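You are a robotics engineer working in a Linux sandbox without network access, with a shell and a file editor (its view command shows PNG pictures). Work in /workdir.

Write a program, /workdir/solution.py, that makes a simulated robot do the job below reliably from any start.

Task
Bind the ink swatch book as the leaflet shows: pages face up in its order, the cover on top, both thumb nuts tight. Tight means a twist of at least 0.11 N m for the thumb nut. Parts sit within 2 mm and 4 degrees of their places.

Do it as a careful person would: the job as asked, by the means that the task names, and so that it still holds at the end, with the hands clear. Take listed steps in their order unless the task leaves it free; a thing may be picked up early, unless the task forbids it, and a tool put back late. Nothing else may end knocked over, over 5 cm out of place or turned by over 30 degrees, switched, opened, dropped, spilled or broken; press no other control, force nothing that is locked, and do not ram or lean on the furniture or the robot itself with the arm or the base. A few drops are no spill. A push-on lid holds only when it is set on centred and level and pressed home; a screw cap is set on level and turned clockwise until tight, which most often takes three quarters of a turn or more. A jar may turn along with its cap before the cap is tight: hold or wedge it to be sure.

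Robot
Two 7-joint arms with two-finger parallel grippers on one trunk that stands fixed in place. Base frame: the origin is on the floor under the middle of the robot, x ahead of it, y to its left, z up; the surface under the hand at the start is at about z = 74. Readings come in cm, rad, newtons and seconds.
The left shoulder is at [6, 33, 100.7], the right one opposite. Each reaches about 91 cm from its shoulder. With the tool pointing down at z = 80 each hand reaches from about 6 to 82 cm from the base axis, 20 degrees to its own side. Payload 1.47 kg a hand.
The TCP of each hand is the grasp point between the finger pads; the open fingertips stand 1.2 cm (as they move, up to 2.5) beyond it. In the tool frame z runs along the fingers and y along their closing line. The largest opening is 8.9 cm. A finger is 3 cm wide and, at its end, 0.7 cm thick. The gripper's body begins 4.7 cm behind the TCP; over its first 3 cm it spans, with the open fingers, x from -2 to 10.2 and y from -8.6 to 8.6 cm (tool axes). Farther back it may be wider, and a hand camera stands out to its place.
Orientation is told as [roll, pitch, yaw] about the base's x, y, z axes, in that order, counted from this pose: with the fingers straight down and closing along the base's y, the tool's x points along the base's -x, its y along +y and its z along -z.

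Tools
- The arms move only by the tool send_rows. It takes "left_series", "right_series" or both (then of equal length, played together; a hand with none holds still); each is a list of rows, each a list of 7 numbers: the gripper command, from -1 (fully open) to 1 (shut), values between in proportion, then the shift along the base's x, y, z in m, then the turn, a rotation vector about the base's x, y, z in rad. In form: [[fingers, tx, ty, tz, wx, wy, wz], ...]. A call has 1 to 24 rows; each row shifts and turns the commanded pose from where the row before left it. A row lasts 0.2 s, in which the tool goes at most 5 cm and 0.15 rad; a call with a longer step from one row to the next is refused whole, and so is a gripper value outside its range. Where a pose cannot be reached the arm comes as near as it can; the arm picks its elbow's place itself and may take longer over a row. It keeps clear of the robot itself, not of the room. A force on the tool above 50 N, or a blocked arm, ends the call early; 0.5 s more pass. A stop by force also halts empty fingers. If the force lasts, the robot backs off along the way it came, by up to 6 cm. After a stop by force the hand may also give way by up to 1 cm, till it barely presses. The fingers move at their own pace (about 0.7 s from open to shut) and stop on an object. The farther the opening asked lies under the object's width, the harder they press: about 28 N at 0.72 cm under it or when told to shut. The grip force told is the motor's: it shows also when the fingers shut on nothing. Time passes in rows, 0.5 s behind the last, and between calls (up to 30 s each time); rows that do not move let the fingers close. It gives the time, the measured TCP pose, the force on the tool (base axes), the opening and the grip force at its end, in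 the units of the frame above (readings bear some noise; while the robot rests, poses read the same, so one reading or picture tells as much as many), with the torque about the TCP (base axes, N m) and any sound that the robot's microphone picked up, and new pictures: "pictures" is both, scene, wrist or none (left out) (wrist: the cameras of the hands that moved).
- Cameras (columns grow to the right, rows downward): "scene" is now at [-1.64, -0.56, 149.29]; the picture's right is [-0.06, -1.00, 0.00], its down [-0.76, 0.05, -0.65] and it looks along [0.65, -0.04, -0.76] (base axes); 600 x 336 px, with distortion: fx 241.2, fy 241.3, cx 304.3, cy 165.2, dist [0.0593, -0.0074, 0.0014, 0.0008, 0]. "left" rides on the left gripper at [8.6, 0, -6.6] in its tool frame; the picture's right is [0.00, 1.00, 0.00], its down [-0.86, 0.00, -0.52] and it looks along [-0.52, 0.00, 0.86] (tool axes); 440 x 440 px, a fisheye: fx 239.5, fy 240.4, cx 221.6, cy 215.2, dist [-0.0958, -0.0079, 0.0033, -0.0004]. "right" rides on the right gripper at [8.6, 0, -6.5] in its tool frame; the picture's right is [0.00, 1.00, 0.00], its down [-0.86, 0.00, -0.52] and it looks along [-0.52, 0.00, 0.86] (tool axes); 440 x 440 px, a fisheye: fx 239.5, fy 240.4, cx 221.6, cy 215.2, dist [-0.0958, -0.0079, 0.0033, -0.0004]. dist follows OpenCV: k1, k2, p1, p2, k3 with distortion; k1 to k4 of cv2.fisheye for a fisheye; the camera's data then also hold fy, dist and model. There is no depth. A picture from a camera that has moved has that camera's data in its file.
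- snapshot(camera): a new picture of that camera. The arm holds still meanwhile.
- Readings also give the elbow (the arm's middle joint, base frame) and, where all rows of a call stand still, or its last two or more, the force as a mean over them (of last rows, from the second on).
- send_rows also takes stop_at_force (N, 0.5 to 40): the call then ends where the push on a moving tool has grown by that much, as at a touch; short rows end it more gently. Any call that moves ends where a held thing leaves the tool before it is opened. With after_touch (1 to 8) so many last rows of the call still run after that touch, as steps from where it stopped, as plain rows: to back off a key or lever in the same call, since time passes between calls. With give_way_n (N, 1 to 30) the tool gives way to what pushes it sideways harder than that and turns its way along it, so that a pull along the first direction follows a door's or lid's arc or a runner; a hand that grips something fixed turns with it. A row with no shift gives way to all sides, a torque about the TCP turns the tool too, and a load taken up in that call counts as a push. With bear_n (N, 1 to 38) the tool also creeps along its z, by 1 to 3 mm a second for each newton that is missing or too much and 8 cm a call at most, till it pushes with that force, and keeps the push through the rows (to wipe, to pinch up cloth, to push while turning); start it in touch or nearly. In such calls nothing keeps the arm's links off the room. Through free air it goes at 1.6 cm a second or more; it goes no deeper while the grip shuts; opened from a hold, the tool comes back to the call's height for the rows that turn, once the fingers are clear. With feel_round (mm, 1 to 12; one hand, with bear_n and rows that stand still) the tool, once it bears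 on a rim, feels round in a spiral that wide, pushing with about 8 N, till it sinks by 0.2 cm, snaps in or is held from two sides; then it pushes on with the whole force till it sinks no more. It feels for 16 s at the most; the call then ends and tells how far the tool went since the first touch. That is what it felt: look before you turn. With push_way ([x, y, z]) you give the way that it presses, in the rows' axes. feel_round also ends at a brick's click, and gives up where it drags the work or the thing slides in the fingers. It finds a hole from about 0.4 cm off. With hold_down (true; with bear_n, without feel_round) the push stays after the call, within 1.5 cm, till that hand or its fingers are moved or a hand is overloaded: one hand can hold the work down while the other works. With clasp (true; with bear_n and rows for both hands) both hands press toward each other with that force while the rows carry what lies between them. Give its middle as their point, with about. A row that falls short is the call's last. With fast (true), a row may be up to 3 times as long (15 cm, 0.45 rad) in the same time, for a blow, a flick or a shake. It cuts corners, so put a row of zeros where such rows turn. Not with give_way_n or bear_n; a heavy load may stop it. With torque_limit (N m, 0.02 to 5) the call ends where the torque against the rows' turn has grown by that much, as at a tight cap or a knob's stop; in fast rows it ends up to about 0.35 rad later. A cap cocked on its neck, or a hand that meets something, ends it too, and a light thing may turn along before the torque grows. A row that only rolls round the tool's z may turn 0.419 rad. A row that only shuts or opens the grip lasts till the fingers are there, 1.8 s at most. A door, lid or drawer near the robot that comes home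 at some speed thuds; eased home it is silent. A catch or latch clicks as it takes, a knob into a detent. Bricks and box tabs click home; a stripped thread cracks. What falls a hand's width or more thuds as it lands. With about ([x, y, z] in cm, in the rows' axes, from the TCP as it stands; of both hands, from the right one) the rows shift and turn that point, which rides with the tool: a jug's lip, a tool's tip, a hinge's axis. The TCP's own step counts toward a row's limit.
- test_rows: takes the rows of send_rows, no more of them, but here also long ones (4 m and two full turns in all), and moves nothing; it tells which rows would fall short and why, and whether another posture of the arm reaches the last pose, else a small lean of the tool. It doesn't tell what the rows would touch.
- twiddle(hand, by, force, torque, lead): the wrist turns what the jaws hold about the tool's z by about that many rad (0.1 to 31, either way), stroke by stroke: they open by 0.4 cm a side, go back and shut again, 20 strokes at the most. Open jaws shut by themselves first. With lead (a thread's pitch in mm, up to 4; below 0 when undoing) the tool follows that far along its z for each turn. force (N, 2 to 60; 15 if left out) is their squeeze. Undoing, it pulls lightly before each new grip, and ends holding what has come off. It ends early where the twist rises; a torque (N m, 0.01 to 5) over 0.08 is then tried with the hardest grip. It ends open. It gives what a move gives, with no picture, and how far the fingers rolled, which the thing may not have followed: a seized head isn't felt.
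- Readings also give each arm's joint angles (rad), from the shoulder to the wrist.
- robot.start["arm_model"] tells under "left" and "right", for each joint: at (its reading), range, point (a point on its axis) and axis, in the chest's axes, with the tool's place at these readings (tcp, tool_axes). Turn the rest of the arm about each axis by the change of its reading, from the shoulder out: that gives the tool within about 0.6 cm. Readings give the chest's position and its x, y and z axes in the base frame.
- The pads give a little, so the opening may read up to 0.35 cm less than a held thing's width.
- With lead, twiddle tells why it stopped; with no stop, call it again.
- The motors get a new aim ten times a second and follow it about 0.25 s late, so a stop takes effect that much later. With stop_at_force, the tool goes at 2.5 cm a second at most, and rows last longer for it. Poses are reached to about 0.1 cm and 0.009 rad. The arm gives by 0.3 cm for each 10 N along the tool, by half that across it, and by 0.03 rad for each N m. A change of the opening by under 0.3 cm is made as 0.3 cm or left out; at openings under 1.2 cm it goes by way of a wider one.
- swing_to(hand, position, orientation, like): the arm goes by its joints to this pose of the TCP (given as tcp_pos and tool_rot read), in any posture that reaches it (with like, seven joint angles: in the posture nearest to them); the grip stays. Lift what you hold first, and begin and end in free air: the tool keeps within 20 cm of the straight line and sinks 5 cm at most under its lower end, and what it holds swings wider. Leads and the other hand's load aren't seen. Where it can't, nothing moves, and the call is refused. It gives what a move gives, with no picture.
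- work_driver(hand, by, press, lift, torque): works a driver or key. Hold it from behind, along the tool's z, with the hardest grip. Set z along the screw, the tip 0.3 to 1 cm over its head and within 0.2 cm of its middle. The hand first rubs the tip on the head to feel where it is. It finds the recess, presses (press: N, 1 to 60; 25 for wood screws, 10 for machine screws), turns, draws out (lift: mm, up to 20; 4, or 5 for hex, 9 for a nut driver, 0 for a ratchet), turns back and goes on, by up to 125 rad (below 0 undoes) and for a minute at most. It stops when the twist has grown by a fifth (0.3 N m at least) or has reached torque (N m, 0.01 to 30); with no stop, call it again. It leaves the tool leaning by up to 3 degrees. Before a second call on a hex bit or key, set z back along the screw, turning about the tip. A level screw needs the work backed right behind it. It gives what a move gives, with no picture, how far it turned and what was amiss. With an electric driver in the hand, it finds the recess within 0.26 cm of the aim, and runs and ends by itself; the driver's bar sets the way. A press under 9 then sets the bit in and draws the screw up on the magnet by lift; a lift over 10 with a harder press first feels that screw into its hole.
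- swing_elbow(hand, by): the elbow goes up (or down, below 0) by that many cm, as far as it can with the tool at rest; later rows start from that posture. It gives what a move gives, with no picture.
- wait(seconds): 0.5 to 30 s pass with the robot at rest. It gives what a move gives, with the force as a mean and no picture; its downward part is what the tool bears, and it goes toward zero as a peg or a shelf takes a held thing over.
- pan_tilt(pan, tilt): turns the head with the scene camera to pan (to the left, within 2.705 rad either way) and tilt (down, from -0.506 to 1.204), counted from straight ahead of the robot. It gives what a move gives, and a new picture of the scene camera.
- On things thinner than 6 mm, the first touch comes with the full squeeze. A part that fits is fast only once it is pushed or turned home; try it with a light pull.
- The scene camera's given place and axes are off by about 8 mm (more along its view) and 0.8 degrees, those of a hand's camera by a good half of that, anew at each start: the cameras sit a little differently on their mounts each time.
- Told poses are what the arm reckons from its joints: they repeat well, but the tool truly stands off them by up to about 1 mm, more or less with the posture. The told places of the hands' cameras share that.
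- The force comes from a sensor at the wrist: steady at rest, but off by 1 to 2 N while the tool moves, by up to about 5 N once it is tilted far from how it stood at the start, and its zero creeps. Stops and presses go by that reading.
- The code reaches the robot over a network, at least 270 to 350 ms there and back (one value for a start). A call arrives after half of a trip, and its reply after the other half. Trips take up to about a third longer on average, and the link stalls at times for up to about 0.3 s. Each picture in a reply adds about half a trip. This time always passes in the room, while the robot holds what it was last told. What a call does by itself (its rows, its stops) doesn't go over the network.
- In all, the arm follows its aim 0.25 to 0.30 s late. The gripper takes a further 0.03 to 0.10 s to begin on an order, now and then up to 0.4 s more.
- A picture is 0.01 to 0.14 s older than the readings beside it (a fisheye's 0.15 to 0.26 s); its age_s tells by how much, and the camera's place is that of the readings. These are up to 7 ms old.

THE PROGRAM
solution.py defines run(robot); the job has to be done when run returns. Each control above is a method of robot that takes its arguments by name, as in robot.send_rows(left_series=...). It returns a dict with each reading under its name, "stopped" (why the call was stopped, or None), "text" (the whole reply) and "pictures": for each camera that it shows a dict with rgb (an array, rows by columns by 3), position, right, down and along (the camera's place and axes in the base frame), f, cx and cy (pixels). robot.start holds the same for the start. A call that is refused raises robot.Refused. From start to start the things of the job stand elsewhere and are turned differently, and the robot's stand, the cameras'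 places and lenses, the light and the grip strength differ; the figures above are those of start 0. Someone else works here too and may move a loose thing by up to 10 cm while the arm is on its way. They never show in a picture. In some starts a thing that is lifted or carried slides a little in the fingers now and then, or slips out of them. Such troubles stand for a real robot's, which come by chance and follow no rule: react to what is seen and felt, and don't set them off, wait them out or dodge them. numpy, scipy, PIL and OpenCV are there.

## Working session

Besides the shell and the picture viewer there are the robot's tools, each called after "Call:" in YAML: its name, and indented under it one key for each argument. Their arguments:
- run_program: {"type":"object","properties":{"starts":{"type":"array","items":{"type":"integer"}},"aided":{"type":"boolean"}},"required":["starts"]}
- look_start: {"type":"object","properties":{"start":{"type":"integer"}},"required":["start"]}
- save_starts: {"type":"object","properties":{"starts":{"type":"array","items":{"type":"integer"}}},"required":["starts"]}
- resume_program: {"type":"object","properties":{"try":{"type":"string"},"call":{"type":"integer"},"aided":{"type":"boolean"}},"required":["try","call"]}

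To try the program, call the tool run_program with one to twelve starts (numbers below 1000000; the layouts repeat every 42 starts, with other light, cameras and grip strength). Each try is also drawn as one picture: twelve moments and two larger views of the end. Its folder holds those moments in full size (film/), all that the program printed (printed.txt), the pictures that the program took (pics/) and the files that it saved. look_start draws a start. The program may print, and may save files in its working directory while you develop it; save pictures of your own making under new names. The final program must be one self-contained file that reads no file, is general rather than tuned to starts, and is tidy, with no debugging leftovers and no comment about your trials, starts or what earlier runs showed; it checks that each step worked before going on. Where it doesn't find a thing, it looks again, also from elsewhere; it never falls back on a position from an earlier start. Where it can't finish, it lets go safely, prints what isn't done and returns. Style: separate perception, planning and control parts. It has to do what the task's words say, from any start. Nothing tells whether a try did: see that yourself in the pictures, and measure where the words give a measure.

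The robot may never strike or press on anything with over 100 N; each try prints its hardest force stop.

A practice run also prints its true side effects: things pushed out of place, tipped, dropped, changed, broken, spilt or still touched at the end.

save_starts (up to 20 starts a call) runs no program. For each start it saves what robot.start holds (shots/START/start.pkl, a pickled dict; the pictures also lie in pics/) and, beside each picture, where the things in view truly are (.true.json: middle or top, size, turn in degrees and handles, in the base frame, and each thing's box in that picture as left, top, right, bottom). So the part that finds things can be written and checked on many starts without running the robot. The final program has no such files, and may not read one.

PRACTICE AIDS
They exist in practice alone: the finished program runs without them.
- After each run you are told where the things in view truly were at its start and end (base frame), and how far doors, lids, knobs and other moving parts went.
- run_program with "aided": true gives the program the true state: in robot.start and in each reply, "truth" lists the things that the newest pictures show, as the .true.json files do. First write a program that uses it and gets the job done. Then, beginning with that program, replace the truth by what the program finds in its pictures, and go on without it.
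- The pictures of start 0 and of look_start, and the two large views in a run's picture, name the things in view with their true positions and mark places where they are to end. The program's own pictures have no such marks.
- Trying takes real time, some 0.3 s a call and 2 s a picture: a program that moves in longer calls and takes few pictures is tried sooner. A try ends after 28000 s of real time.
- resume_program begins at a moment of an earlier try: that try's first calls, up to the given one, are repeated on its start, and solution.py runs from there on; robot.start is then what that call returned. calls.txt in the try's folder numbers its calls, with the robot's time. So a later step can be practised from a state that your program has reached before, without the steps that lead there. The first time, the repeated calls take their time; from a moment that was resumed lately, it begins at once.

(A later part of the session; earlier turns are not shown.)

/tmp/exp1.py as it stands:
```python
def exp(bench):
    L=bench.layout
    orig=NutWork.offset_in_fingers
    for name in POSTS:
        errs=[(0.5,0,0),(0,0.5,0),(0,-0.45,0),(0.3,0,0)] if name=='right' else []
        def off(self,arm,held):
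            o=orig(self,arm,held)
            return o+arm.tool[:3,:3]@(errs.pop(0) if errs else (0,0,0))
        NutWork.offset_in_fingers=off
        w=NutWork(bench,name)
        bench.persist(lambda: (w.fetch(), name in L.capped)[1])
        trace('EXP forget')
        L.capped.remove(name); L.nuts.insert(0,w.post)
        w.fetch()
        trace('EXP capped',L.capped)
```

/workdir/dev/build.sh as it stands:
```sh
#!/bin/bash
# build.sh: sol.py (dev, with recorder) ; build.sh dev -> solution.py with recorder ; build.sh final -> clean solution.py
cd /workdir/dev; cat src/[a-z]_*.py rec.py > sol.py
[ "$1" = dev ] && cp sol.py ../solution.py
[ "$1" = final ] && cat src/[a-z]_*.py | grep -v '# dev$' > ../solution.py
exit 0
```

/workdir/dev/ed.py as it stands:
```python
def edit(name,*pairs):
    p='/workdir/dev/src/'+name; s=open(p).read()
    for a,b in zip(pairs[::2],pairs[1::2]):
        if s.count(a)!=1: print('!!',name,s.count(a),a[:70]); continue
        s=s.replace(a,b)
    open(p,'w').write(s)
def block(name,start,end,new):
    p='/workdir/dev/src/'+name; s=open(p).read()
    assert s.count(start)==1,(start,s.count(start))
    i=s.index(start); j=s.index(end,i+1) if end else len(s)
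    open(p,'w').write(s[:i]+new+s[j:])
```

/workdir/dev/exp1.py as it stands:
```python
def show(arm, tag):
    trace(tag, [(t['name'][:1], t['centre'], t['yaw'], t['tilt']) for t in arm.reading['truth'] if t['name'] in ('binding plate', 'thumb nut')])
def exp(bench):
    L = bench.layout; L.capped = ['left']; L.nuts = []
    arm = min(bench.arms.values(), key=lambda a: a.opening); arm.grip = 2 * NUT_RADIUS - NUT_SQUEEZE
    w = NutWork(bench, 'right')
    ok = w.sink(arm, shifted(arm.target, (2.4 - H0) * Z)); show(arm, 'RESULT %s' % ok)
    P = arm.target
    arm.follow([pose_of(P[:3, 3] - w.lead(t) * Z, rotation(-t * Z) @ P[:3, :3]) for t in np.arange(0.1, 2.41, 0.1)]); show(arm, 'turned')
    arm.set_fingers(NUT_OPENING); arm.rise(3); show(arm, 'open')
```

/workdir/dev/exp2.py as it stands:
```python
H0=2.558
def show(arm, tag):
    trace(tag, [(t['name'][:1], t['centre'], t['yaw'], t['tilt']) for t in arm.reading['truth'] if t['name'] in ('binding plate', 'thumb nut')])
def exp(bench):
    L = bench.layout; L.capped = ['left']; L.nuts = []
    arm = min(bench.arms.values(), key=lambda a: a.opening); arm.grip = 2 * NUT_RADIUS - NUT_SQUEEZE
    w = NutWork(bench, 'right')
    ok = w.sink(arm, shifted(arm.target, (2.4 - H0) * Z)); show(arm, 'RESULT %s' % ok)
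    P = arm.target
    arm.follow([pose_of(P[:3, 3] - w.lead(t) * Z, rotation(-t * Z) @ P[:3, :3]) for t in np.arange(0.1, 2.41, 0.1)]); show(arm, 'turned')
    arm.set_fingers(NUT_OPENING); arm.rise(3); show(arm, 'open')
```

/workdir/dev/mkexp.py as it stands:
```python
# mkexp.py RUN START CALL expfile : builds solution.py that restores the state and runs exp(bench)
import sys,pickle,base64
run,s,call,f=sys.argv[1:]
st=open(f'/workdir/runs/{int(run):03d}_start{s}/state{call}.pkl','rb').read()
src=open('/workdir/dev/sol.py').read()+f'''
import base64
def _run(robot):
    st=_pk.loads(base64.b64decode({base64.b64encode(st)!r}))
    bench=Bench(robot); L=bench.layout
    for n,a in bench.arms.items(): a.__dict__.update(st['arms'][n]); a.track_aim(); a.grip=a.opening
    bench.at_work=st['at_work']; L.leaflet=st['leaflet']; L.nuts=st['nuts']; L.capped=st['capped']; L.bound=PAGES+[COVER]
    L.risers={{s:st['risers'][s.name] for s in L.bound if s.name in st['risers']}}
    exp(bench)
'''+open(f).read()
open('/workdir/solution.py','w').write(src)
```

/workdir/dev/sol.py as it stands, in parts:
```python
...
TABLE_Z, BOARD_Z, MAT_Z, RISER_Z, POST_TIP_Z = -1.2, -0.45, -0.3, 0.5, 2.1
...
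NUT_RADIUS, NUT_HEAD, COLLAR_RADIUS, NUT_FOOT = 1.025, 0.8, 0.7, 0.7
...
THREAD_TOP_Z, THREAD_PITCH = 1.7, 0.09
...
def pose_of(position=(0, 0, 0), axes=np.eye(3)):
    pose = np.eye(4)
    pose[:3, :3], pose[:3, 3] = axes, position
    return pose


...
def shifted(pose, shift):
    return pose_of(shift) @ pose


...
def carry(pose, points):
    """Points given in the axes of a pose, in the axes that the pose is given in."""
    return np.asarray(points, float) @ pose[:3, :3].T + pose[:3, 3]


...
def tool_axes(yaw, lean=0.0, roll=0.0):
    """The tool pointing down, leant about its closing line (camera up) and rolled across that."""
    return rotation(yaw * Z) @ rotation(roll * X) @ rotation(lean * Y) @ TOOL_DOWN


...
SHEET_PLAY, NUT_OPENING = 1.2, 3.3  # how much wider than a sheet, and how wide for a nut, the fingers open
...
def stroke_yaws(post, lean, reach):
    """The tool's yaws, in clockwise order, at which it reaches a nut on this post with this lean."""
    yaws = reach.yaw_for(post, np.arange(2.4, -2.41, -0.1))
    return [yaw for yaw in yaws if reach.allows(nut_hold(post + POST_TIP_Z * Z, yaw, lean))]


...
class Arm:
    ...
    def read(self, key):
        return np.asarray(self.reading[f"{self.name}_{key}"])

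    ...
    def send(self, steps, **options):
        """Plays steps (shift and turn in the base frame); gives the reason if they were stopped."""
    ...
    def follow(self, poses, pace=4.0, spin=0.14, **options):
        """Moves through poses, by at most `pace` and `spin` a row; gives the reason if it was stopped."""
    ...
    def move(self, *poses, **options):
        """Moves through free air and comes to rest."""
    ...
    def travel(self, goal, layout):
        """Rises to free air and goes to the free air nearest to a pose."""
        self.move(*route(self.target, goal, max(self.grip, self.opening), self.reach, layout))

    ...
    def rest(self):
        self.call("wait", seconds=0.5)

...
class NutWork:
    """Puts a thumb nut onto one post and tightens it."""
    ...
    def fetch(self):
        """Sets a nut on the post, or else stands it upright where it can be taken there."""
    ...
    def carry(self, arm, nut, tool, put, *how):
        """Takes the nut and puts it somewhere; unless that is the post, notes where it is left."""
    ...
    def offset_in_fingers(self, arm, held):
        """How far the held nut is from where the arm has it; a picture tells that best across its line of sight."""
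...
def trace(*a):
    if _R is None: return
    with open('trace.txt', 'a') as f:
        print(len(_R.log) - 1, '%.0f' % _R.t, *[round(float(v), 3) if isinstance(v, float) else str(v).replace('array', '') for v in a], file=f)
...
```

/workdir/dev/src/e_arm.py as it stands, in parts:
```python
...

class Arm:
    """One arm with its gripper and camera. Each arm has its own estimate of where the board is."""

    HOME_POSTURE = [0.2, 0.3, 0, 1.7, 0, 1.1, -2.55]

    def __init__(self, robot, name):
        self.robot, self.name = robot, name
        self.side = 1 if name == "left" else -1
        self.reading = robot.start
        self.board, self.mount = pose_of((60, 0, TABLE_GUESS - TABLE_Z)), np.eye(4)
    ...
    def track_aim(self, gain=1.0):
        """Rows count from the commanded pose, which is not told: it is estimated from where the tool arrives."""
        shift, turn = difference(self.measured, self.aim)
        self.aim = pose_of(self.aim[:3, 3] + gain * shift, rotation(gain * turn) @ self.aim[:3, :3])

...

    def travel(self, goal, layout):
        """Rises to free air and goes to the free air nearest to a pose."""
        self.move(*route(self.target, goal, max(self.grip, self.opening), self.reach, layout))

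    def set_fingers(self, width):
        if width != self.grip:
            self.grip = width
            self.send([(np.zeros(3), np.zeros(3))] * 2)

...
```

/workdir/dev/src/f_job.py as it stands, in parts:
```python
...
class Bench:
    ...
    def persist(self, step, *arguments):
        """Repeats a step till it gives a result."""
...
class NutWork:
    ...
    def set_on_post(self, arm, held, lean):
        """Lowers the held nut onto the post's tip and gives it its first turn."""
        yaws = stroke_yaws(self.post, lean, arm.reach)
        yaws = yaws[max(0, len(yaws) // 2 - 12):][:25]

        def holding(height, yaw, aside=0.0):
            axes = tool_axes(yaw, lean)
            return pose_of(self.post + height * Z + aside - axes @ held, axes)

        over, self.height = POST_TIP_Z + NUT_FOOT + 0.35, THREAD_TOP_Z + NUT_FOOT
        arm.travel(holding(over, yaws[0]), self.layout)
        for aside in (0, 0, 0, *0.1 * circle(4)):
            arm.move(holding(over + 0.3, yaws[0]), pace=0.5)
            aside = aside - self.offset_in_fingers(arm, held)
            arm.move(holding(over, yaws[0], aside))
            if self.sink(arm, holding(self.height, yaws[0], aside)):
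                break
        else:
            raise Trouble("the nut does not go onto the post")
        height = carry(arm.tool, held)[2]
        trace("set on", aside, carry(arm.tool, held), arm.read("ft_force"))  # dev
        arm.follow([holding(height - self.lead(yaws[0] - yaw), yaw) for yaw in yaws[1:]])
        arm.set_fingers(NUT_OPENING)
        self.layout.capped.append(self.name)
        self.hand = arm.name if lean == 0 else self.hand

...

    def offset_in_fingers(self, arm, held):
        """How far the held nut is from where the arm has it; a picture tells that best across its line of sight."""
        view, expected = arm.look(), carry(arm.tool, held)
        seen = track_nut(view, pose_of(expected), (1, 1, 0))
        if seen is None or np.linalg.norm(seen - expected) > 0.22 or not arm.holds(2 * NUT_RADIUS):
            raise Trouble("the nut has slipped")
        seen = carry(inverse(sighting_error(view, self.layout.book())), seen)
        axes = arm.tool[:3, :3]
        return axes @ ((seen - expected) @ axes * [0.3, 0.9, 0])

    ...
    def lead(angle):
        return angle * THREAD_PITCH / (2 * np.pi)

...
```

```bash
cd /workdir/dev; grep -v "stopped\|track_nut" ../runs/025_start145/trace.txt | cut -c1-190; (echo "H0=2.558"; cat exp1.py) > exp2.py; python3 mkexp.py 19 117 $(ls ../runs/019_start117/ | grep state | tr -dc 0-9) exp2.py
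```

```text
1 712 sink 3 [0.02  0.02  0.231]
2 715 sink 4 [ 0.029 -0.028 -0.129]
2 715 RESULT True [('t', [65.1, -4.1, 77.4], -83.0, 0), ('t', [65.1, 5.1, 76.9], -152.0, 0), ('b', [63.5, 0.5, 76.1], -90.0, 0)]
3 720 turned [('t', [65.1, -4.0, 77.4], 140.0, 0), ('t', [65.1, 5.2, 76.9], -152.0, 0), ('b', [63.5, 0.6, 76.1], -90.0, 0)]
5 724 open [('t', [65.1, -4.0, 77.4], 140.0, 0), ('t', [65.1, 5.2, 76.9], -152.0, 0), ('b', [63.5, 0.6, 76.1], -90.0, 0)]
```

Call:
resume_program:
  try: "019_start117"
  call: 337
  aided: true

```text
start 117: the program ran to its end; ended at 665 s after 9 calls; force stops 0; side effects: none; picture: runs/026_start117/film.png
truly, at the start (base frame, cm): green swatch page middle [67.1, -17.5, 75.8], turned -90.0 degrees; gold swatch page middle [51.9, -17.5, 75.8], turned -90.0 degrees; red swatch page middle [67.7, 18.5, 75.8], turned -90.0 degrees; blue swatch page middle [60.0, -17.5, 75.8], turned -90.0 degrees; swatch book cover middle [60.3, 18.5, 75.8], turned -90.0 degrees; thumb nut middle [58.1, 28.4, 75.0], turned -1.0 degrees; thumb nut middle [46.8, 8.5, 75.0], turned -162.0 degrees; binding board middle [61.5, 0.5, 74.8], turned -90.0 degrees; binding plate middle [63.5, 0.5, 76.1], turned -90.0 degrees
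truly, at the end (base frame, cm): green swatch page middle [63.6, 0.3, 75.5], turned -90.0 degrees; gold swatch page middle [63.9, 0.3, 75.7], turned -90.0 degrees; red swatch page middle [64.2, 0.4, 75.9], turned -90.0 degrees; blue swatch page middle [64.5, 0.3, 76.2], turned -90.0 degrees; swatch book cover middle [64.8, 0.3, 76.4], turned -90.0 degrees; thumb nut middle [65.0, -4.2, 77.6], turned 37.0 degrees; binding plate middle [63.5, 0.3, 76.2], turned -90.0 degrees; binding board middle [61.5, 0.5, 74.8], turned -90.0 degrees; swatch book leaflet middle [89.1, -4.2, 87.3], turned -89.0 degrees
```

```bash
cd /workdir/dev; grep -v "stopped\|track_nut" ../runs/026_start117/trace.txt | cut -c1-190
```

```text
1 645 sink 3 [ 0.06  -0.02   0.158]
2 648 sink 4 [ 0.07  -0.04   0.148]
3 650 caught False [-0.011 -0.51   0.009] [-0.3  0.5 -0.4]
5 654 sink 5 [ 0.04  -0.08   0.128]
6 657 sink 6 [ 0.05  -0.08   0.128]
6 657 RESULT False [('t', [65.0, 4.9, 77.0], -172.0, 1), ('t', [65.0, -4.3, 77.7], 175.0, 1), ('b', [63.5, 0.3, 76.2], -90.0, 1)]
7 662 turned [('t', [65.1, 4.9, 77.0], -173.0, 2), ('t', [65.0, -4.2, 77.6], 37.0, 2), ('b', [63.5, 0.3, 76.3], -91.0, 2)]
9 665 open [('t', [65.1, 4.9, 77.0], -173.0, 1), ('t', [65.0, -4.2, 77.6], 37.0, 1), ('b', [63.5, 0.3, 76.2], -90.0, 1)]
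```

```bash
cd /workdir/dev; cat > exp1.py <<'E'
def show(arm, tag):
    trace(tag, arm.read('ft_force'), [(t['name'][:1], t['centre'], t['foot_top_z'], t['tilt']) for t in arm.reading['truth'] if t['name'] in ('binding plate', 'thumb nut')])
def put(self, arm, held, lean):
    yaws = stroke_yaws(self.post, lean, arm.reach)
    yaw0 = yaws[len(yaws) // 2]
    def holding(height, yaw, aside=0.0):
        axes = tool_axes(yaw, lean)
        return pose_of(self.post + height * Z + aside - axes @ held, axes)
    over = POST_TIP_Z + NUT_FOOT + 0.35
    arm.travel(holding(over, yaw0), self.layout)
    arm.move(holding(over + 0.3, yaw0), pace=0.5)
    aside = np.array(EXTRA) - self.offset_in_fingers(arm, held)
    arm.move(holding(over, yaw0, aside))
    if MODE == 0:
        for h in np.arange(2.9, 2.15, -0.04):
            arm.follow([holding(h, yaw0, aside)] * 3); show(arm, '%.2f %s' % (h, carry(arm.tool, held)))
    else:
        arm.move(holding(2.95, yaw0, aside))
        arm.send([(np.zeros(3), np.zeros(3))] * 3, bear_n=8, feel_round=3, push_way=[0, 0, -1])
        show(arm, '%s' % carry(arm.tool, held)); trace(arm.reading['text'])
        arm.rest(); show(arm, '%s' % carry(arm.tool, held))
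    raise SystemExit
NutWork.set_on_post = put
def exp(bench):
    L = bench.layout; L.capped = ['left']; L.nuts = [n for n in L.nuts if n[1] < 0]; bench.at_work = {'left'}
    w = NutWork(bench, 'right'); w.fetch()
E
(echo "MODE=0; EXTRA=(-0.05,0,0)"; cat exp1.py) > exp2.py; python3 mkexp.py 21 143 181 exp2.py
```

```text
(no output)
```

Call:
resume_program:
  try: "021_start143"
  call: 273
  aided: true

```text
start 143: the program ran to its end; ended at 614 s after 39 calls; force stops 0; side effects: book nut1 is still touched; picture: runs/027_start143/film.png
truly, at the start (base frame, cm): green swatch page middle [72.1, -17.5, 75.8], turned -90.0 degrees; gold swatch page middle [56.9, -17.5, 75.8], turned -90.0 degrees; red swatch page middle [72.7, 18.5, 75.8], turned -90.0 degrees; blue swatch page middle [65.0, -17.5, 75.8], turned -90.0 degrees; swatch book cover middle [65.3, 18.5, 75.8], turned -90.0 degrees; thumb nut middle [56.1, 19.3, 75.4], turned -91.0 degrees; thumb nut middle [57.2, -4.6, 75.4], turned 89.0 degrees; binding board middle [66.5, 0.5, 74.8], turned -90.0 degrees; binding plate middle [68.4, 0.5, 76.1], turned -90.0 degrees
truly, at the end (base frame, cm): green swatch page middle [68.5, 0.5, 75.3], turned -90.0 degrees; gold swatch page middle [68.8, 0.5, 75.5], turned -90.0 degrees; red swatch page middle [69.1, 0.5, 75.8], turned -90.0 degrees; blue swatch page middle [69.5, 0.5, 76.0], turned -90.0 degrees; swatch book cover middle [69.7, 0.6, 76.3], turned -90.0 degrees; thumb nut middle [69.9, 5.1, 76.9], turned -156.0 degrees; thumb nut middle [69.9, -4.1, 77.4], turned -7.0 degrees; binding plate middle [68.4, 0.5, 76.1], turned -90.0 degrees; binding board middle [66.5, 0.5, 74.8], turned -90.0 degrees; swatch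 book leaflet middle [94.0, 3.5, 87.3], turned -90.0 degrees
EXC
```

```bash
cd /workdir/dev; grep -v "stopped\|track_nut" ../runs/027_start143/trace.txt | cut -c1-230 | head -24; (echo "MODE=1; EXTRA=(0.15,-0.2,0)"; cat exp1.py) > exp2.py; python3 mkexp.py 21 143 181 exp2.py
```

```text
9 564 nut [-11.238  -5.087   0.525] [0.045 0.034 0.998]
15 576 take right 2.05 2.08 24.8 [0.1 0.4 0.2]
21 586 2.90 [ 1.551 -4.642  2.901] [0.1 0.2 0. ] [('t', [70.0, 5.1, 76.9], [76.4, 77.5], 0), ('t', [69.8, -4.1, 78.0], [77.4, 78.6], 1), ('b', [68.5, 0.5, 76.1], [74.9, 77.3], 0)]
22 588 2.86 [ 1.551 -4.642  2.901] [0.1 0.4 0. ] [('t', [70.0, 5.1, 76.9], [76.4, 77.5], 0), ('t', [69.8, -4.1, 78.0], [77.4, 78.6], 1), ('b', [68.5, 0.5, 76.1], [74.9, 77.3], 0)]
23 589 2.82 [ 1.541 -4.632  2.791] [-0.1  0.2 -0.1] [('t', [70.0, 5.1, 76.9], [76.4, 77.5], 0), ('t', [69.8, -4.1, 77.9], [77.3, 78.4], 1), ('b', [68.5, 0.5, 76.1], [74.9, 77.3], 0)]
24 591 2.78 [ 1.551 -4.632  2.801] [-0.1  0.1 -0.2] [('t', [70.0, 5.1, 76.9], [76.4, 77.5], 0), ('t', [69.8, -4.1, 77.9], [77.3, 78.4], 1), ('b', [68.5, 0.5, 76.1], [74.9, 77.3], 0)]
25 592 2.74 [ 1.551 -4.632  2.801] [-0.3  0.1 -0.4] [('t', [70.0, 5.1, 76.9], [76.4, 77.5], 0), ('t', [69.8, -4.1, 77.9], [77.3, 78.4], 1), ('b', [68.5, 0.5, 76.1], [74.9, 77.3], 0)]
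26 594 2.70 [ 1.55  -4.652  2.721] [0.2 0.  0.1] [('t', [70.0, 5.1, 76.9], [76.4, 77.5], 0), ('t', [69.9, -4.1, 77.8], [77.2, 78.4], 1), ('b', [68.5, 0.5, 76.1], [74.9, 77.3], 0)]
27 595 2.66 [ 1.55  -4.642  2.721] [ 0.2 -0.2  0.4] [('t', [70.0, 5.1, 76.9], [76.4, 77.5], 0), ('t', [69.9, -4.1, 77.8], [77.2, 78.4], 1), ('b', [68.4, 0.5, 76.1], [74.9, 77.3], 0)]
28 597 2.62 [ 1.6   -4.652  2.611] [1.2 0.2 0.5] [('t', [70.0, 5.1, 76.9], [76.4, 77.5], 0), ('t', [69.9, -4.1, 77.7], [77.1, 78.3], 1), ('b', [68.4, 0.5, 76.1], [74.9, 77.3], 0)]
29 598 2.58 [ 1.6   -4.652  2.601] [ 1.6 -0.2 -0.4] [('t', [70.0, 5.1, 76.9], [76.4, 77.5], 0), ('t', [69.9, -4.1, 77.7], [77.1, 78.2], 1), ('b', [68.4, 0.5, 76.1], [74.9, 77.3], 0)]
30 600 2.54 [ 1.6   -4.642  2.611] [ 1.5  0.2 -0.4] [('t', [70.0, 5.1, 76.9], [76.4, 77.5], 0), ('t', [69.9, -4.1, 77.7], [77.1, 78.3], 1), ('b', [68.4, 0.5, 76.1], [74.9, 77.3], 0)]
31 601 2.50 [ 1.6   -4.632  2.491] [ 0.7  0.6 -0.1] [('t', [70.0, 5.1, 76.9], [76.4, 77.5], 0), ('t', [69.9, -4.1, 77.6], [77.0, 78.1], 1), ('b', [68.4, 0.5, 76.1], [74.9, 77.3], 0)]
32 603 2.46 [ 1.6   -4.642  2.491] [0.7 0.7 0. ] [('t', [70.0, 5.1, 76.9], [76.4, 77.5], 0), ('t', [69.9, -4.1, 77.6], [77.0, 78.1], 1), ('b', [68.4, 0.5, 76.1], [74.9, 77.3], 0)]
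33 604 2.42 [ 1.622 -4.676  2.371] [ 0.9  0.6 -0.7] [('t', [69.9, 5.1, 77.0], [76.5, 77.6], 1), ('t', [69.9, -4.1, 77.4], [76.9, 78.0], 1), ('b', [68.4, 0.5, 76.2], [74.9, 77.4], 1)]
34 606 2.38 [ 1.622 -4.676  2.371] [ 0.7  0.3 -0.9] [('t', [69.9, 5.1, 77.0], [76.5, 77.6], 1), ('t', [69.9, -4.1, 77.4], [76.9, 78.0], 1), ('b', [68.4, 0.5, 76.2], [74.9, 77.4], 1)]
35 607 2.34 [ 1.622 -4.676  2.371] [ 0.5  0.5 -0.7] [('t', [69.9, 5.1, 77.0], [76.5, 77.6], 1), ('t', [69.9, -4.1, 77.4], [76.9, 78.0], 1), ('b', [68.4, 0.5, 76.2], [74.9, 77.4], 1)]
36 609 2.30 [ 1.632 -4.656  2.331] [0.3 0.3 0.8] [('t', [69.9, 5.1, 76.9], [76.4, 77.5], 0), ('t', [69.9, -4.1, 77.4], [76.8, 78.0], 0), ('b', [68.4, 0.5, 76.1], [74.9, 77.3], 0)]
37 610 2.26 [ 1.632 -4.656  2.331] [0.7 0.7 1.6] [('t', [69.9, 5.1, 76.9], [76.4, 77.5], 0), ('t', [69.9, -4.1, 77.4], [76.8, 78.0], 0), ('b', [68.4, 0.5, 76.1], [74.9, 77.3], 0)]
38 612 2.22 [ 1.632 -4.656  2.331] [0.6 1.1 1.6] [('t', [69.9, 5.1, 76.9], [76.4, 77.5], 0), ('t', [69.9, -4.1, 77.4], [76.8, 78.0], 0), ('b', [68.4, 0.5, 76.1], [74.9, 77.3], 0)]
39 614 2.18 [ 1.626 -4.654  2.331] [2.3 1.1 1.6] [('t', [69.9, 5.1, 76.9], [76.4, 77.5], 0), ('t', [69.9, -4.1, 77.4], [76.8, 78.0], 0), ('b', [68.4, 0.5, 76.1], [74.9, 77.3], 0)]
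39 614 t recent call last):
  File "solution.py", line 1706, in run
    try: _run(_R)
```

Call:
resume_program:
  try: "021_start143"
  call: 273
  aided: true

```text
start 143: the program ran to its end; ended at 594 s after 23 calls; force stops 0; side effects: book nut1 is still touched; picture: runs/028_start143/film.png
truly, at the start (base frame, cm): green swatch page middle [72.1, -17.5, 75.8], turned -90.0 degrees; gold swatch page middle [56.9, -17.5, 75.8], turned -90.0 degrees; red swatch page middle [72.7, 18.5, 75.8], turned -90.0 degrees; blue swatch page middle [65.0, -17.5, 75.8], turned -90.0 degrees; swatch book cover middle [65.3, 18.5, 75.8], turned -90.0 degrees; thumb nut middle [56.1, 19.3, 75.4], turned -91.0 degrees; thumb nut middle [57.2, -4.6, 75.4], turned 89.0 degrees; binding board middle [66.5, 0.5, 74.8], turned -90.0 degrees; binding plate middle [68.4, 0.5, 76.1], turned -90.0 degrees
truly, at the end (base frame, cm): green swatch page middle [68.5, 0.6, 75.3], turned -90.0 degrees; gold swatch page middle [68.8, 0.6, 75.5], turned -90.0 degrees; red swatch page middle [69.1, 0.6, 75.8], turned -90.0 degrees; blue swatch page middle [69.4, 0.6, 76.0], turned -90.0 degrees; swatch book cover middle [69.7, 0.6, 76.3], turned -90.0 degrees; thumb nut middle [69.9, 5.2, 76.9], turned -156.0 degrees; thumb nut middle [69.9, -4.0, 77.4], turned -7.0 degrees; binding plate middle [68.4, 0.6, 76.1], turned -90.0 degrees; binding board middle [66.5, 0.5, 74.8], turned -90.0 degrees; swatch book leaflet middle [94.0, 3.5, 87.3], turned -90.0 degrees
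EXC
```

```bash
cd /workdir/dev; grep -v "track_nut" ../runs/028_start143/trace.txt | cut -c1-330 | head -40
```

```text
9 564 nut [-11.252  -5.106   0.49 ] [0.035 0.034 0.999]
15 576 take right 2.05 2.08 24.0 [0.2 0.1 0.1]
22 592 stopped right  it sank and bears again, or is  s now the measured one [ 1.675 -4.504  4.345] [0.7 0.2 0.8]
22 592 [ 1.609 -4.543  2.212] [0.7 0.2 0.8] [('t', [69.9, 5.2, 76.9], [76.4, 77.5], 0), ('t', [69.9, -4.0, 77.4], [76.8, 77.9], 0), ('b', [68.4, 0.6, 76.1], [74.9, 77.3], 0)]
22 592 time_s: 592.4
left_tcp_pos: [52.04, 41.99, 96.93]
left_tool_rot: [0.003, -0.009, -1.445]
left_ft_force: [0.5, -0.3, 0.1]
left_mean force: [0.76, -0.44, 0.17]
left_wrist_torque: [0.07, 0.07, -0.01]
left_opening: 8.88
left_gripper_force: 0.1
left_joint angles: [0.478, -0.005, -0.674, 2.039, 0.005, 1.103, 1.497]
left_elbow: [11.01, 34.09, 129.99]
right_tcp_pos: [70.04, -3.93, 79.59]
right_tool_rot: [0.005, 0.002, -2.716]
right_ft_force: [0.7, 0.2, 0.8]
right_mean force: [-0.33, -0.49, 6.53]
right_wrist_torque: [-0.06, -0.02, -0.01]
right_opening: 2.08
right_gripper_force: 24.6
right_joint angles: [0.41, 1.059, 0.037, 0.913, -0.04, 1.168, 0.017]
right_elbow: [31.68, -21.6, 110.48]
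right joints allow a turn about the tool's z of: [3.316, -3.316]
the right tool went since the first touch: [-0.21, 0.31, -0.55]
chest position: [0.0, -0.0, 100.72]
chest axes: [[1.0, 0.0, 0.0], [0.0, 1.0, 0.0], [0.0, 0.0, 1.0]]
head pan, tilt: [0.063, 0.864]
stopped in row 3 (right hand): it sank and bears again, or is held from two sides; the commanded pose is now the measured one
23 594 [ 1.609 -4.543  2.212] [0.4 0.1 0. ] [('t', [69.9, 5.2, 76.9], [76.4, 77.5], 0), ('t', [69.9, -4.0, 77.4], [76.8, 77.9], 0), ('b', [68.4, 0.6, 76.1], [74.9, 77.3], 0)]
23 594 t recent call last):
  File "solution.py", line 1706, in run
    try: _run(_R)
         ~~~~^^^^
  File "solution.py", line 1717, in _run
    exp(bench)
    ~~~^^^^^^^
  File "solution.py", line 1744, in exp
    w = NutWork(bench, 'right'); w.fetch()
                                 ~~~~~~~^^
```

```bash
cd /workdir/dev; sed -i "s/trace(arm.reading\['text'\])/trace([l for l in arm.reading['text'].split(chr(10)) if 'touch' in l or 'stopped' in l or 'right_mean' in l])/" exp1.py; (echo "MODE=1; EXTRA=(-0.05,0.03,0)"; cat exp1.py) > exp2.py; python3 mkexp.py 21 143 181 exp2.py
```

```text
(no output)
```

Call:
resume_program:
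  try: "021_start143"
  call: 273
  aided: true

```text
start 143: the program ran to its end; ended at 598 s after 23 calls; force stops 0; side effects: book nut1 is still touched; picture: runs/029_start143/film.png
truly, at the start (base frame, cm): green swatch page middle [72.1, -17.5, 75.8], turned -90.0 degrees; gold swatch page middle [56.9, -17.5, 75.8], turned -90.0 degrees; red swatch page middle [72.7, 18.5, 75.8], turned -90.0 degrees; blue swatch page middle [65.0, -17.5, 75.8], turned -90.0 degrees; swatch book cover middle [65.3, 18.5, 75.8], turned -90.0 degrees; thumb nut middle [56.1, 19.3, 75.4], turned -91.0 degrees; thumb nut middle [57.2, -4.6, 75.4], turned 89.0 degrees; binding board middle [66.5, 0.5, 74.8], turned -90.0 degrees; binding plate middle [68.4, 0.5, 76.1], turned -90.0 degrees
truly, at the end (base frame, cm): green swatch page middle [68.5, 0.5, 75.3], turned -90.0 degrees; gold swatch page middle [68.8, 0.5, 75.6], turned -90.0 degrees; red swatch page middle [69.1, 0.5, 75.8], turned -90.0 degrees; blue swatch page middle [69.5, 0.5, 76.0], turned -90.0 degrees; swatch book cover middle [69.7, 0.6, 76.3], turned -90.0 degrees; thumb nut middle [69.9, 5.1, 76.9], turned -156.0 degrees; thumb nut middle [69.9, -4.1, 77.4], turned -6.0 degrees; binding plate middle [68.4, 0.5, 76.1], turned -90.0 degrees; binding board middle [66.4, 0.5, 74.8], turned -90.0 degrees; swatch book leaflet middle [94.0, 3.5, 87.3], turned -90.0 degrees
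EXC
```

```bash
cd /workdir/dev; grep -v "track_nut" ../runs/029_start143/trace.txt | cut -c1-330 | head -6;  (echo "MODE=1; EXTRA=(-0.05,0.03,0)"; sed 's/\* 3, bear_n=8, feel_round=3/* 8, bear_n=5/' exp1.py) > exp2.py; python3 mkexp.py 21 143 181 exp2.py
```

```text
9 564 nut [-11.241  -5.086   0.515] [0.043 0.03  0.999]
15 576 take right 2.05 2.08 24.7 [0.2 0.2 0. ]
22 596 stopped right  it sank and bears again, or is  s now the measured one [ 1.715 -4.554  4.225] [ 0.7 -0.4 -0.2]
22 596 [ 1.665 -4.597  2.172] [ 0.7 -0.4 -0.2] [('t', [69.9, 5.1, 76.9], [76.4, 77.5], 0), ('t', [69.9, -4.1, 77.4], [76.8, 78.0], 0), ('b', [68.4, 0.5, 76.1], [74.9, 77.3], 0)]
22 596 ['right_mean force: [-0.68, -0.4, 7.32]', 'the right tool went since the first touch: [0.04, 0.0, -0.15]', 'stopped in row 3 (right hand): it sank and bears again, or is held from two sides; the commanded pose is now the measured one']
23 598 [ 1.675 -4.587  2.172] [ 0.  -0.5 -0.7] [('t', [69.9, 5.1, 76.9], [76.4, 77.5], 0), ('t', [69.9, -4.1, 77.4], [76.8, 78.0], 0), ('b', [68.4, 0.5, 76.1], [74.9, 77.3], 0)]
```

Call:
resume_program:
  try: "021_start143"
  call: 273
  aided: true

```text
start 143: the program ran to its end; ended at 592 s after 23 calls; force stops 0; side effects: book nut1 is still touched; picture: runs/030_start143/film.png
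truly, at the start (base frame, cm): green swatch page middle [72.1, -17.5, 75.8], turned -90.0 degrees; gold swatch page middle [56.9, -17.5, 75.8], turned -90.0 degrees; red swatch page middle [72.7, 18.5, 75.8], turned -90.0 degrees; blue swatch page middle [65.0, -17.5, 75.8], turned -90.0 degrees; swatch book cover middle [65.3, 18.5, 75.8], turned -90.0 degrees; thumb nut middle [56.1, 19.3, 75.4], turned -91.0 degrees; thumb nut middle [57.2, -4.6, 75.4], turned 89.0 degrees; binding board middle [66.5, 0.5, 74.8], turned -90.0 degrees; binding plate middle [68.4, 0.5, 76.1], turned -90.0 degrees
truly, at the end (base frame, cm): green swatch page middle [68.5, 0.6, 75.3], turned -90.0 degrees; gold swatch page middle [68.8, 0.6, 75.5], turned -90.0 degrees; red swatch page middle [69.1, 0.6, 75.8], turned -90.0 degrees; blue swatch page middle [69.5, 0.6, 76.0], turned -90.0 degrees; swatch book cover middle [69.7, 0.6, 76.3], turned -90.0 degrees; thumb nut middle [70.0, 5.2, 76.9], turned -156.0 degrees; thumb nut middle [70.0, -4.0, 77.4], turned -7.0 degrees; binding plate middle [68.4, 0.6, 76.1], turned -90.0 degrees; binding board middle [66.5, 0.5, 74.8], turned -90.0 degrees; swatch book leaflet middle [94.0, 3.5, 87.3], turned -90.0 degrees
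EXC
```

```bash
cd /workdir/dev; grep -v "track_nut" ../runs/030_start143/trace.txt | cut -c1-330 | head -6
```

```text
9 564 nut [-11.238  -5.094   0.504] [0.045 0.052 0.998]
15 578 take right 2.05 2.08 24.8 [0.  0.4 0.4]
22 591 [ 1.636 -4.582  2.332] [-2.1 -1.   4.6] [('t', [70.0, 5.2, 76.9], [76.4, 77.5], 0), ('t', [70.0, -4.0, 77.4], [76.8, 77.9], 0), ('b', [68.4, 0.6, 76.1], [74.9, 77.3], 0)]
22 591 ['right_mean force: [-1.37, -0.61, 3.12]']
23 592 [ 1.636 -4.582  2.332] [-2.3 -1.1  4.4] [('t', [70.0, 5.2, 76.9], [76.4, 77.5], 0), ('t', [70.0, -4.0, 77.4], [76.8, 77.9], 0), ('b', [68.4, 0.6, 76.1], [74.9, 77.3], 0)]
23 592 t recent call last):
```

```bash
cd /workdir/dev; python3 - <<'E'
from ed import *
block('f_job.py','''        over, self.height = POST_TIP_Z + NUT_FOOT + 0.35''','''    def offset_in_fingers''','''        over, self.height = POST_TIP_Z + NUT_FOOT + 0.3, THREAD_TOP_Z + NUT_FOOT
        arm.travel(holding(over, yaws[0]), self.layout)
        arm.move(holding(over + 0.35, yaws[0]), pace=0.5)
        arm.move(shifted(holding(over, yaws[0]), -self.offset_in_fingers(arm, held)))
        arm.bear_down(5)
        trace("borne", carry(arm.tool, held), arm.read("ft_force"))  # dev
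        if carry(arm.tool, held)[2] > self.height + 0.05:
            arm.bear_down(8, feel_round=3)
        height = carry(arm.tool, held)[2]
        trace("set on", [], carry(arm.tool, held), arm.read("ft_force"))  # dev
        arm.follow([holding(height - self.lead(yaws[0] - yaw), yaw) for yaw in yaws[1:]])
        arm.set_fingers(NUT_OPENING)  # before any lifting, since the book would come along
        self.layout.capped.append(self.name)
        self.hand = arm.name if lean == 0 else self.hand

''')
edit('f_job.py','''        def holding(height, yaw, aside=0.0):
            axes = tool_axes(yaw, lean)
            return pose_of(self.post + height * Z + aside - axes @ held, axes)''','''        def holding(height, yaw):
            axes = tool_axes(yaw, lean)
            return pose_of(self.post + height * Z - axes @ held, axes)''',
'"""Lowers the held nut onto the post\'s tip and gives it its first turn."""','"""Presses the held nut over the post\'s tip, feeling for it if need be, and gives it its first turn."""')
edit('e_arm.py','''    def travel(self, goal, layout):''','''    def bear_down(self, force, **options):
        """Sinks till the tool presses on something with this force."""
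        self.send([STILL] * 10, bear_n=force, push_way=[0, 0, -1], **options)
        self.track_aim()

    def travel(self, goal, layout):''',
'self.send([(np.zeros(3), np.zeros(3))] * 2)','self.send([STILL] * 2)',
'''class Arm:
''','''STILL = (np.zeros(3), np.zeros(3))


class Arm:
''')
E
./build.sh; sed -n '/    def set_on_post/,/    def offset_in/p' src/f_job.py
cat > exp1.py <<'E'
_off = NutWork.offset_in_fingers
def off(self, arm, held):
    return _off(self, arm, held) - (np.array(ASIDES.pop(0)) if ASIDES else 0)
NutWork.offset_in_fingers = off
def wb(self, *a, **k): raise SystemExit
NutWork.wind_back = wb
def exp(bench):
    L = bench.layout; L.capped = ['left']; L.nuts = [n for n in L.nuts if n[1] < 0]; bench.at_work = {'left'}
    bench.persist(NutWork(bench, 'right').attempt)
E
(echo "ASIDES=[(0.1,0.2,0)]"; cat exp1.py) > exp2.py; python3 mkexp.py 21 143 181 exp2.py
```

```text
    def set_on_post(self, arm, held, lean):
        """Presses the held nut over the post's tip, feeling for it if need be, and gives it its first turn."""
        yaws = stroke_yaws(self.post, lean, arm.reach)
        yaws = yaws[max(0, len(yaws) // 2 - 12):][:25]

        def holding(height, yaw):
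            axes = tool_axes(yaw, lean)
            return pose_of(self.post + height * Z - axes @ held, axes)

        over, self.height = POST_TIP_Z + NUT_FOOT + 0.3, THREAD_TOP_Z + NUT_FOOT
        arm.travel(holding(over, yaws[0]), self.layout)
        arm.move(holding(over + 0.35, yaws[0]), pace=0.5)
        arm.move(shifted(holding(over, yaws[0]), -self.offset_in_fingers(arm, held)))
        arm.bear_down(5)
        trace("borne", carry(arm.tool, held), arm.read("ft_force"))  # dev
        if carry(arm.tool, held)[2] > self.height + 0.05:
            arm.bear_down(8, feel_round=3)
        height = carry(arm.tool, held)[2]
        trace("set on", [], carry(arm.tool, held), arm.read("ft_force"))  # dev
        arm.follow([holding(height - self.lead(yaws[0] - yaw), yaw) for yaw in yaws[1:]])
        arm.set_fingers(NUT_OPENING)  # before any lifting, since the book would come along
        self.layout.capped.append(self.name)
        self.hand = arm.name if lean == 0 else self.hand

    def offset_in_fingers(self, arm, held):
```

Call:
resume_program:
  try: "021_start143"
  call: 273
  aided: true

```text
start 143: the program ran to its end; ended at 624 s after 32 calls; force stops 0; side effects: book nut1 is still touched; picture: runs/031_start143/film.png
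truly, at the start (base frame, cm): green swatch page middle [72.1, -17.5, 75.8], turned -90.0 degrees; gold swatch page middle [56.9, -17.5, 75.8], turned -90.0 degrees; red swatch page middle [72.7, 18.5, 75.8], turned -90.0 degrees; blue swatch page middle [65.0, -17.5, 75.8], turned -90.0 degrees; swatch book cover middle [65.3, 18.5, 75.8], turned -90.0 degrees; thumb nut middle [56.1, 19.3, 75.4], turned -91.0 degrees; thumb nut middle [57.2, -4.6, 75.4], turned 89.0 degrees; binding board middle [66.5, 0.5, 74.8], turned -90.0 degrees; binding plate middle [68.4, 0.5, 76.1], turned -90.0 degrees
truly, at the end (base frame, cm): green swatch page middle [68.5, 0.6, 75.3], turned -90.0 degrees; gold swatch page middle [68.8, 0.5, 75.5], turned -90.0 degrees; red swatch page middle [69.1, 0.6, 75.8], turned -90.0 degrees; blue swatch page middle [69.5, 0.6, 76.0], turned -90.0 degrees; swatch book cover middle [69.7, 0.6, 76.2], turned -90.0 degrees; thumb nut middle [70.0, 5.1, 76.9], turned -156.0 degrees; thumb nut middle [69.9, -4.1, 77.3], turned 9.0 degrees; binding plate middle [68.4, 0.5, 76.1], turned -90.0 degrees; binding board middle [66.4, 0.5, 74.8], turned -90.0 degrees; swatch book leaflet middle [94.0, 3.5, 87.3], turned -90.0 degrees
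EXC
```

```bash
cd /workdir/dev; cat ../runs/031_start143/trace.txt | cut -c1-230 | grep '^[0-9]';  (echo "ASIDES=[(0.5,0.5,0),(-0.2,0.05,0)]"; cat exp1.py) > exp2.py; python3 mkexp.py 21 143 181 exp2.py
```

```text
9 564 nut [-11.238  -5.114   0.509] [0.044 0.033 0.998]
13 572 track_nut [ 0.066 -0.042  0.   ] 0.057 0.932458
15 578 take right 2.05 2.08 24.8 [0.3 0.  0.6]
19 583 track_nut [-0.026 -0.026  0.   ] 0.11 0.9915089
21 588 borne [ 1.776 -4.347  2.762] [-0.5 -0.6  5.2]
22 595 stopped right : it sank and bears again, or is s now the measured one [ 1.435 -4.593  4.295] [0.2 0.5 0.6]
22 595 set on [] [ 1.46  -4.57   2.212] [0.2 0.5 0.6]
28 614 track_nut [ 0.     0.    -0.201] 0.073 0.9928607
31 620 take right 2.05 2.08 16.5 [0.3 0.5 0.1]
32 624 e "solution.py", line 1704, in _run
```

Call:
resume_program:
  try: "021_start143"
  call: 273
  aided: true

```text
start 143: the program ran to its end; ended at 1394 s after 390 calls; force stops 0; side effects: none; picture: runs/032_start143/film.png
truly, at the start (base frame, cm): green swatch page middle [72.1, -17.5, 75.8], turned -90.0 degrees; gold swatch page middle [56.9, -17.5, 75.8], turned -90.0 degrees; red swatch page middle [72.7, 18.5, 75.8], turned -90.0 degrees; blue swatch page middle [65.0, -17.5, 75.8], turned -90.0 degrees; swatch book cover middle [65.3, 18.5, 75.8], turned -90.0 degrees; thumb nut middle [56.1, 19.3, 75.4], turned -91.0 degrees; thumb nut middle [57.2, -4.6, 75.4], turned 89.0 degrees; binding board middle [66.5, 0.5, 74.8], turned -90.0 degrees; binding plate middle [68.4, 0.5, 76.1], turned -90.0 degrees
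truly, at the end (base frame, cm): green swatch page middle [68.0, 0.3, 75.3], turned -90.0 degrees; gold swatch page middle [68.3, 0.3, 75.5], turned -90.0 degrees; red swatch page middle [68.6, 0.3, 75.8], turned -90.0 degrees; blue swatch page middle [69.0, 0.3, 76.0], turned -90.0 degrees; swatch book cover middle [69.2, 0.3, 76.3], turned -90.0 degrees; thumb nut middle [69.5, 4.9, 76.9], turned -156.0 degrees; thumb nut middle [73.3, -4.6, 75.4], turned -106.0 degrees; binding plate middle [67.9, 0.3, 76.1], turned -90.0 degrees; binding board middle [66.0, 0.2, 74.8], turned -90.0 degrees; swatch book leaflet middle [94.0, 3.5, 87.3], turned -90.0 degrees
EXC
```

```bash
cd /workdir/dev; cat ../runs/032_start143/trace.txt | cut -c1-230 | grep '^[0-9]'
```

```text
9 564 nut [-11.244  -5.089   0.518] [0.044 0.028 0.999]
13 571 track_nut [ 0.073 -0.079  0.   ] 0.05 0.92846805
15 576 take right 2.05 2.08 24.0 [0.2 0.1 0.1]
19 582 track_nut [-0.028  0.019  0.   ] 0.108 0.9904844
21 586 borne [ 2.193 -4.033  2.441] [0.6 1.9 5. ]
21 586 set on [] [ 2.193 -4.033  2.441] [0.6 1.9 5. ]
27 603 track_nut [0.    0.    0.335] 1.21 0.41668248
27 603 TROUBLE the nut is not on its post
37 626 nut [ 4.788 -5.175  0.201] [-0.066 -0.037 -0.997]
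37 626 TROUBLE a nut lies where the fingers cannot take it
49 651 survey left {} []
58 668 survey right {} [([ 4.8  , -5.221,  0.   ])]
64 684 nut [ 4.781 -5.17   0.221] [-0.069 -0.044 -0.997]
64 684 TROUBLE a nut lies where the fingers cannot take it
74 705 survey left {} []
83 722 survey right {} [([ 4.75, -5.23,  0.  ])]
89 738 nut [ 4.768 -5.156  0.202] [-0.067 -0.042 -0.997]
89 738 TROUBLE a nut lies where the fingers cannot take it
99 759 survey left {} []
108 776 survey right {} [([ 4.727, -5.177,  0.   ])]
114 792 nut [ 4.781 -5.149  0.206] [-0.076 -0.043 -0.996]
114 792 TROUBLE a nut lies where the fingers cannot take it
124 812 survey left {} []
133 829 survey right {} [([ 4.772, -5.222,  0.   ])]
139 845 nut [ 4.776 -5.156  0.215] [-0.069 -0.045 -0.997]
139 845 TROUBLE a nut lies where the fingers cannot take it
149 866 survey left {} []
158 883 survey right {} [([ 4.773, -5.25 ,  0.   ])]
164 899 nut [ 4.784 -5.145  0.184] [-0.056 -0.033 -0.998]
164 899 TROUBLE a nut lies where the fingers cannot take it
174 920 survey left {} []
183 938 survey right {} [([ 4.73 , -5.203,  0.   ])]
189 954 nut [ 4.762 -5.159  0.205] [-0.063 -0.039 -0.997]
189 954 TROUBLE a nut lies where the fingers cannot take it
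199 974 survey left {} []
208 992 survey right {} [([ 4.727, -5.177,  0.   ])]
214 1008 nut [ 4.779 -5.149  0.215] [-0.071 -0.042 -0.997]
214 1008 TROUBLE a nut lies where the fingers cannot take it
224 1029 survey left {} []
233 1046 survey right {} [([ 4.845, -5.205,  0.   ])]
239 1062 nut [ 4.778 -5.137  0.203] [-0.057 -0.044 -0.997]
239 1062 TROUBLE a nut lies where the fingers cannot take it
249 1084 survey left {} []
258 1101 survey right {} [([ 4.847, -5.18 ,  0.   ])]
264 1117 nut [ 4.786 -5.162  0.195] [-0.057 -0.041 -0.998]
264 1117 TROUBLE a nut lies where the fingers cannot take it
274 1139 survey left {} []
283 1156 survey right {} [([ 4.8  , -5.298,  0.   ])]
289 1172 nut [ 4.773 -5.143  0.205] [-0.073 -0.032 -0.997]
289 1172 TROUBLE a nut lies where the fingers cannot take it
299 1194 survey left {} []
308 1211 survey right {} [([ 4.727, -5.177,  0.   ])]
314 1227 nut [ 4.778 -5.15   0.204] [-0.063 -0.031 -0.998]
314 1227 TROUBLE a nut lies where the fingers cannot take it
324 1248 survey left {} []
333 1265 survey right {} [([ 4.826, -5.172,  0.   ])]
339 1281 nut [ 4.78  -5.145  0.188] [-0.057 -0.043 -0.997]
339 1281 TROUBLE a nut lies where the fingers cannot take it
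349 1302 survey left {} []
358 1319 survey right {} [([ 4.755, -5.295,  0.   ])]
364 1335 nut [ 4.77  -5.158  0.196] [-0.07  -0.037 -0.997]
364 1335 TROUBLE a nut lies where the fingers cannot take it
374 1357 survey left {} []
383 1373 survey right {} [([ 4.8  , -5.293,  0.   ])]
389 1389 nut [ 4.766 -5.137  0.176] [-0.057 -0.029 -0.998]
389 1389 TROUBLE a nut lies where the fingers cannot take it
390 1394 Traceback (most recent call last):
```

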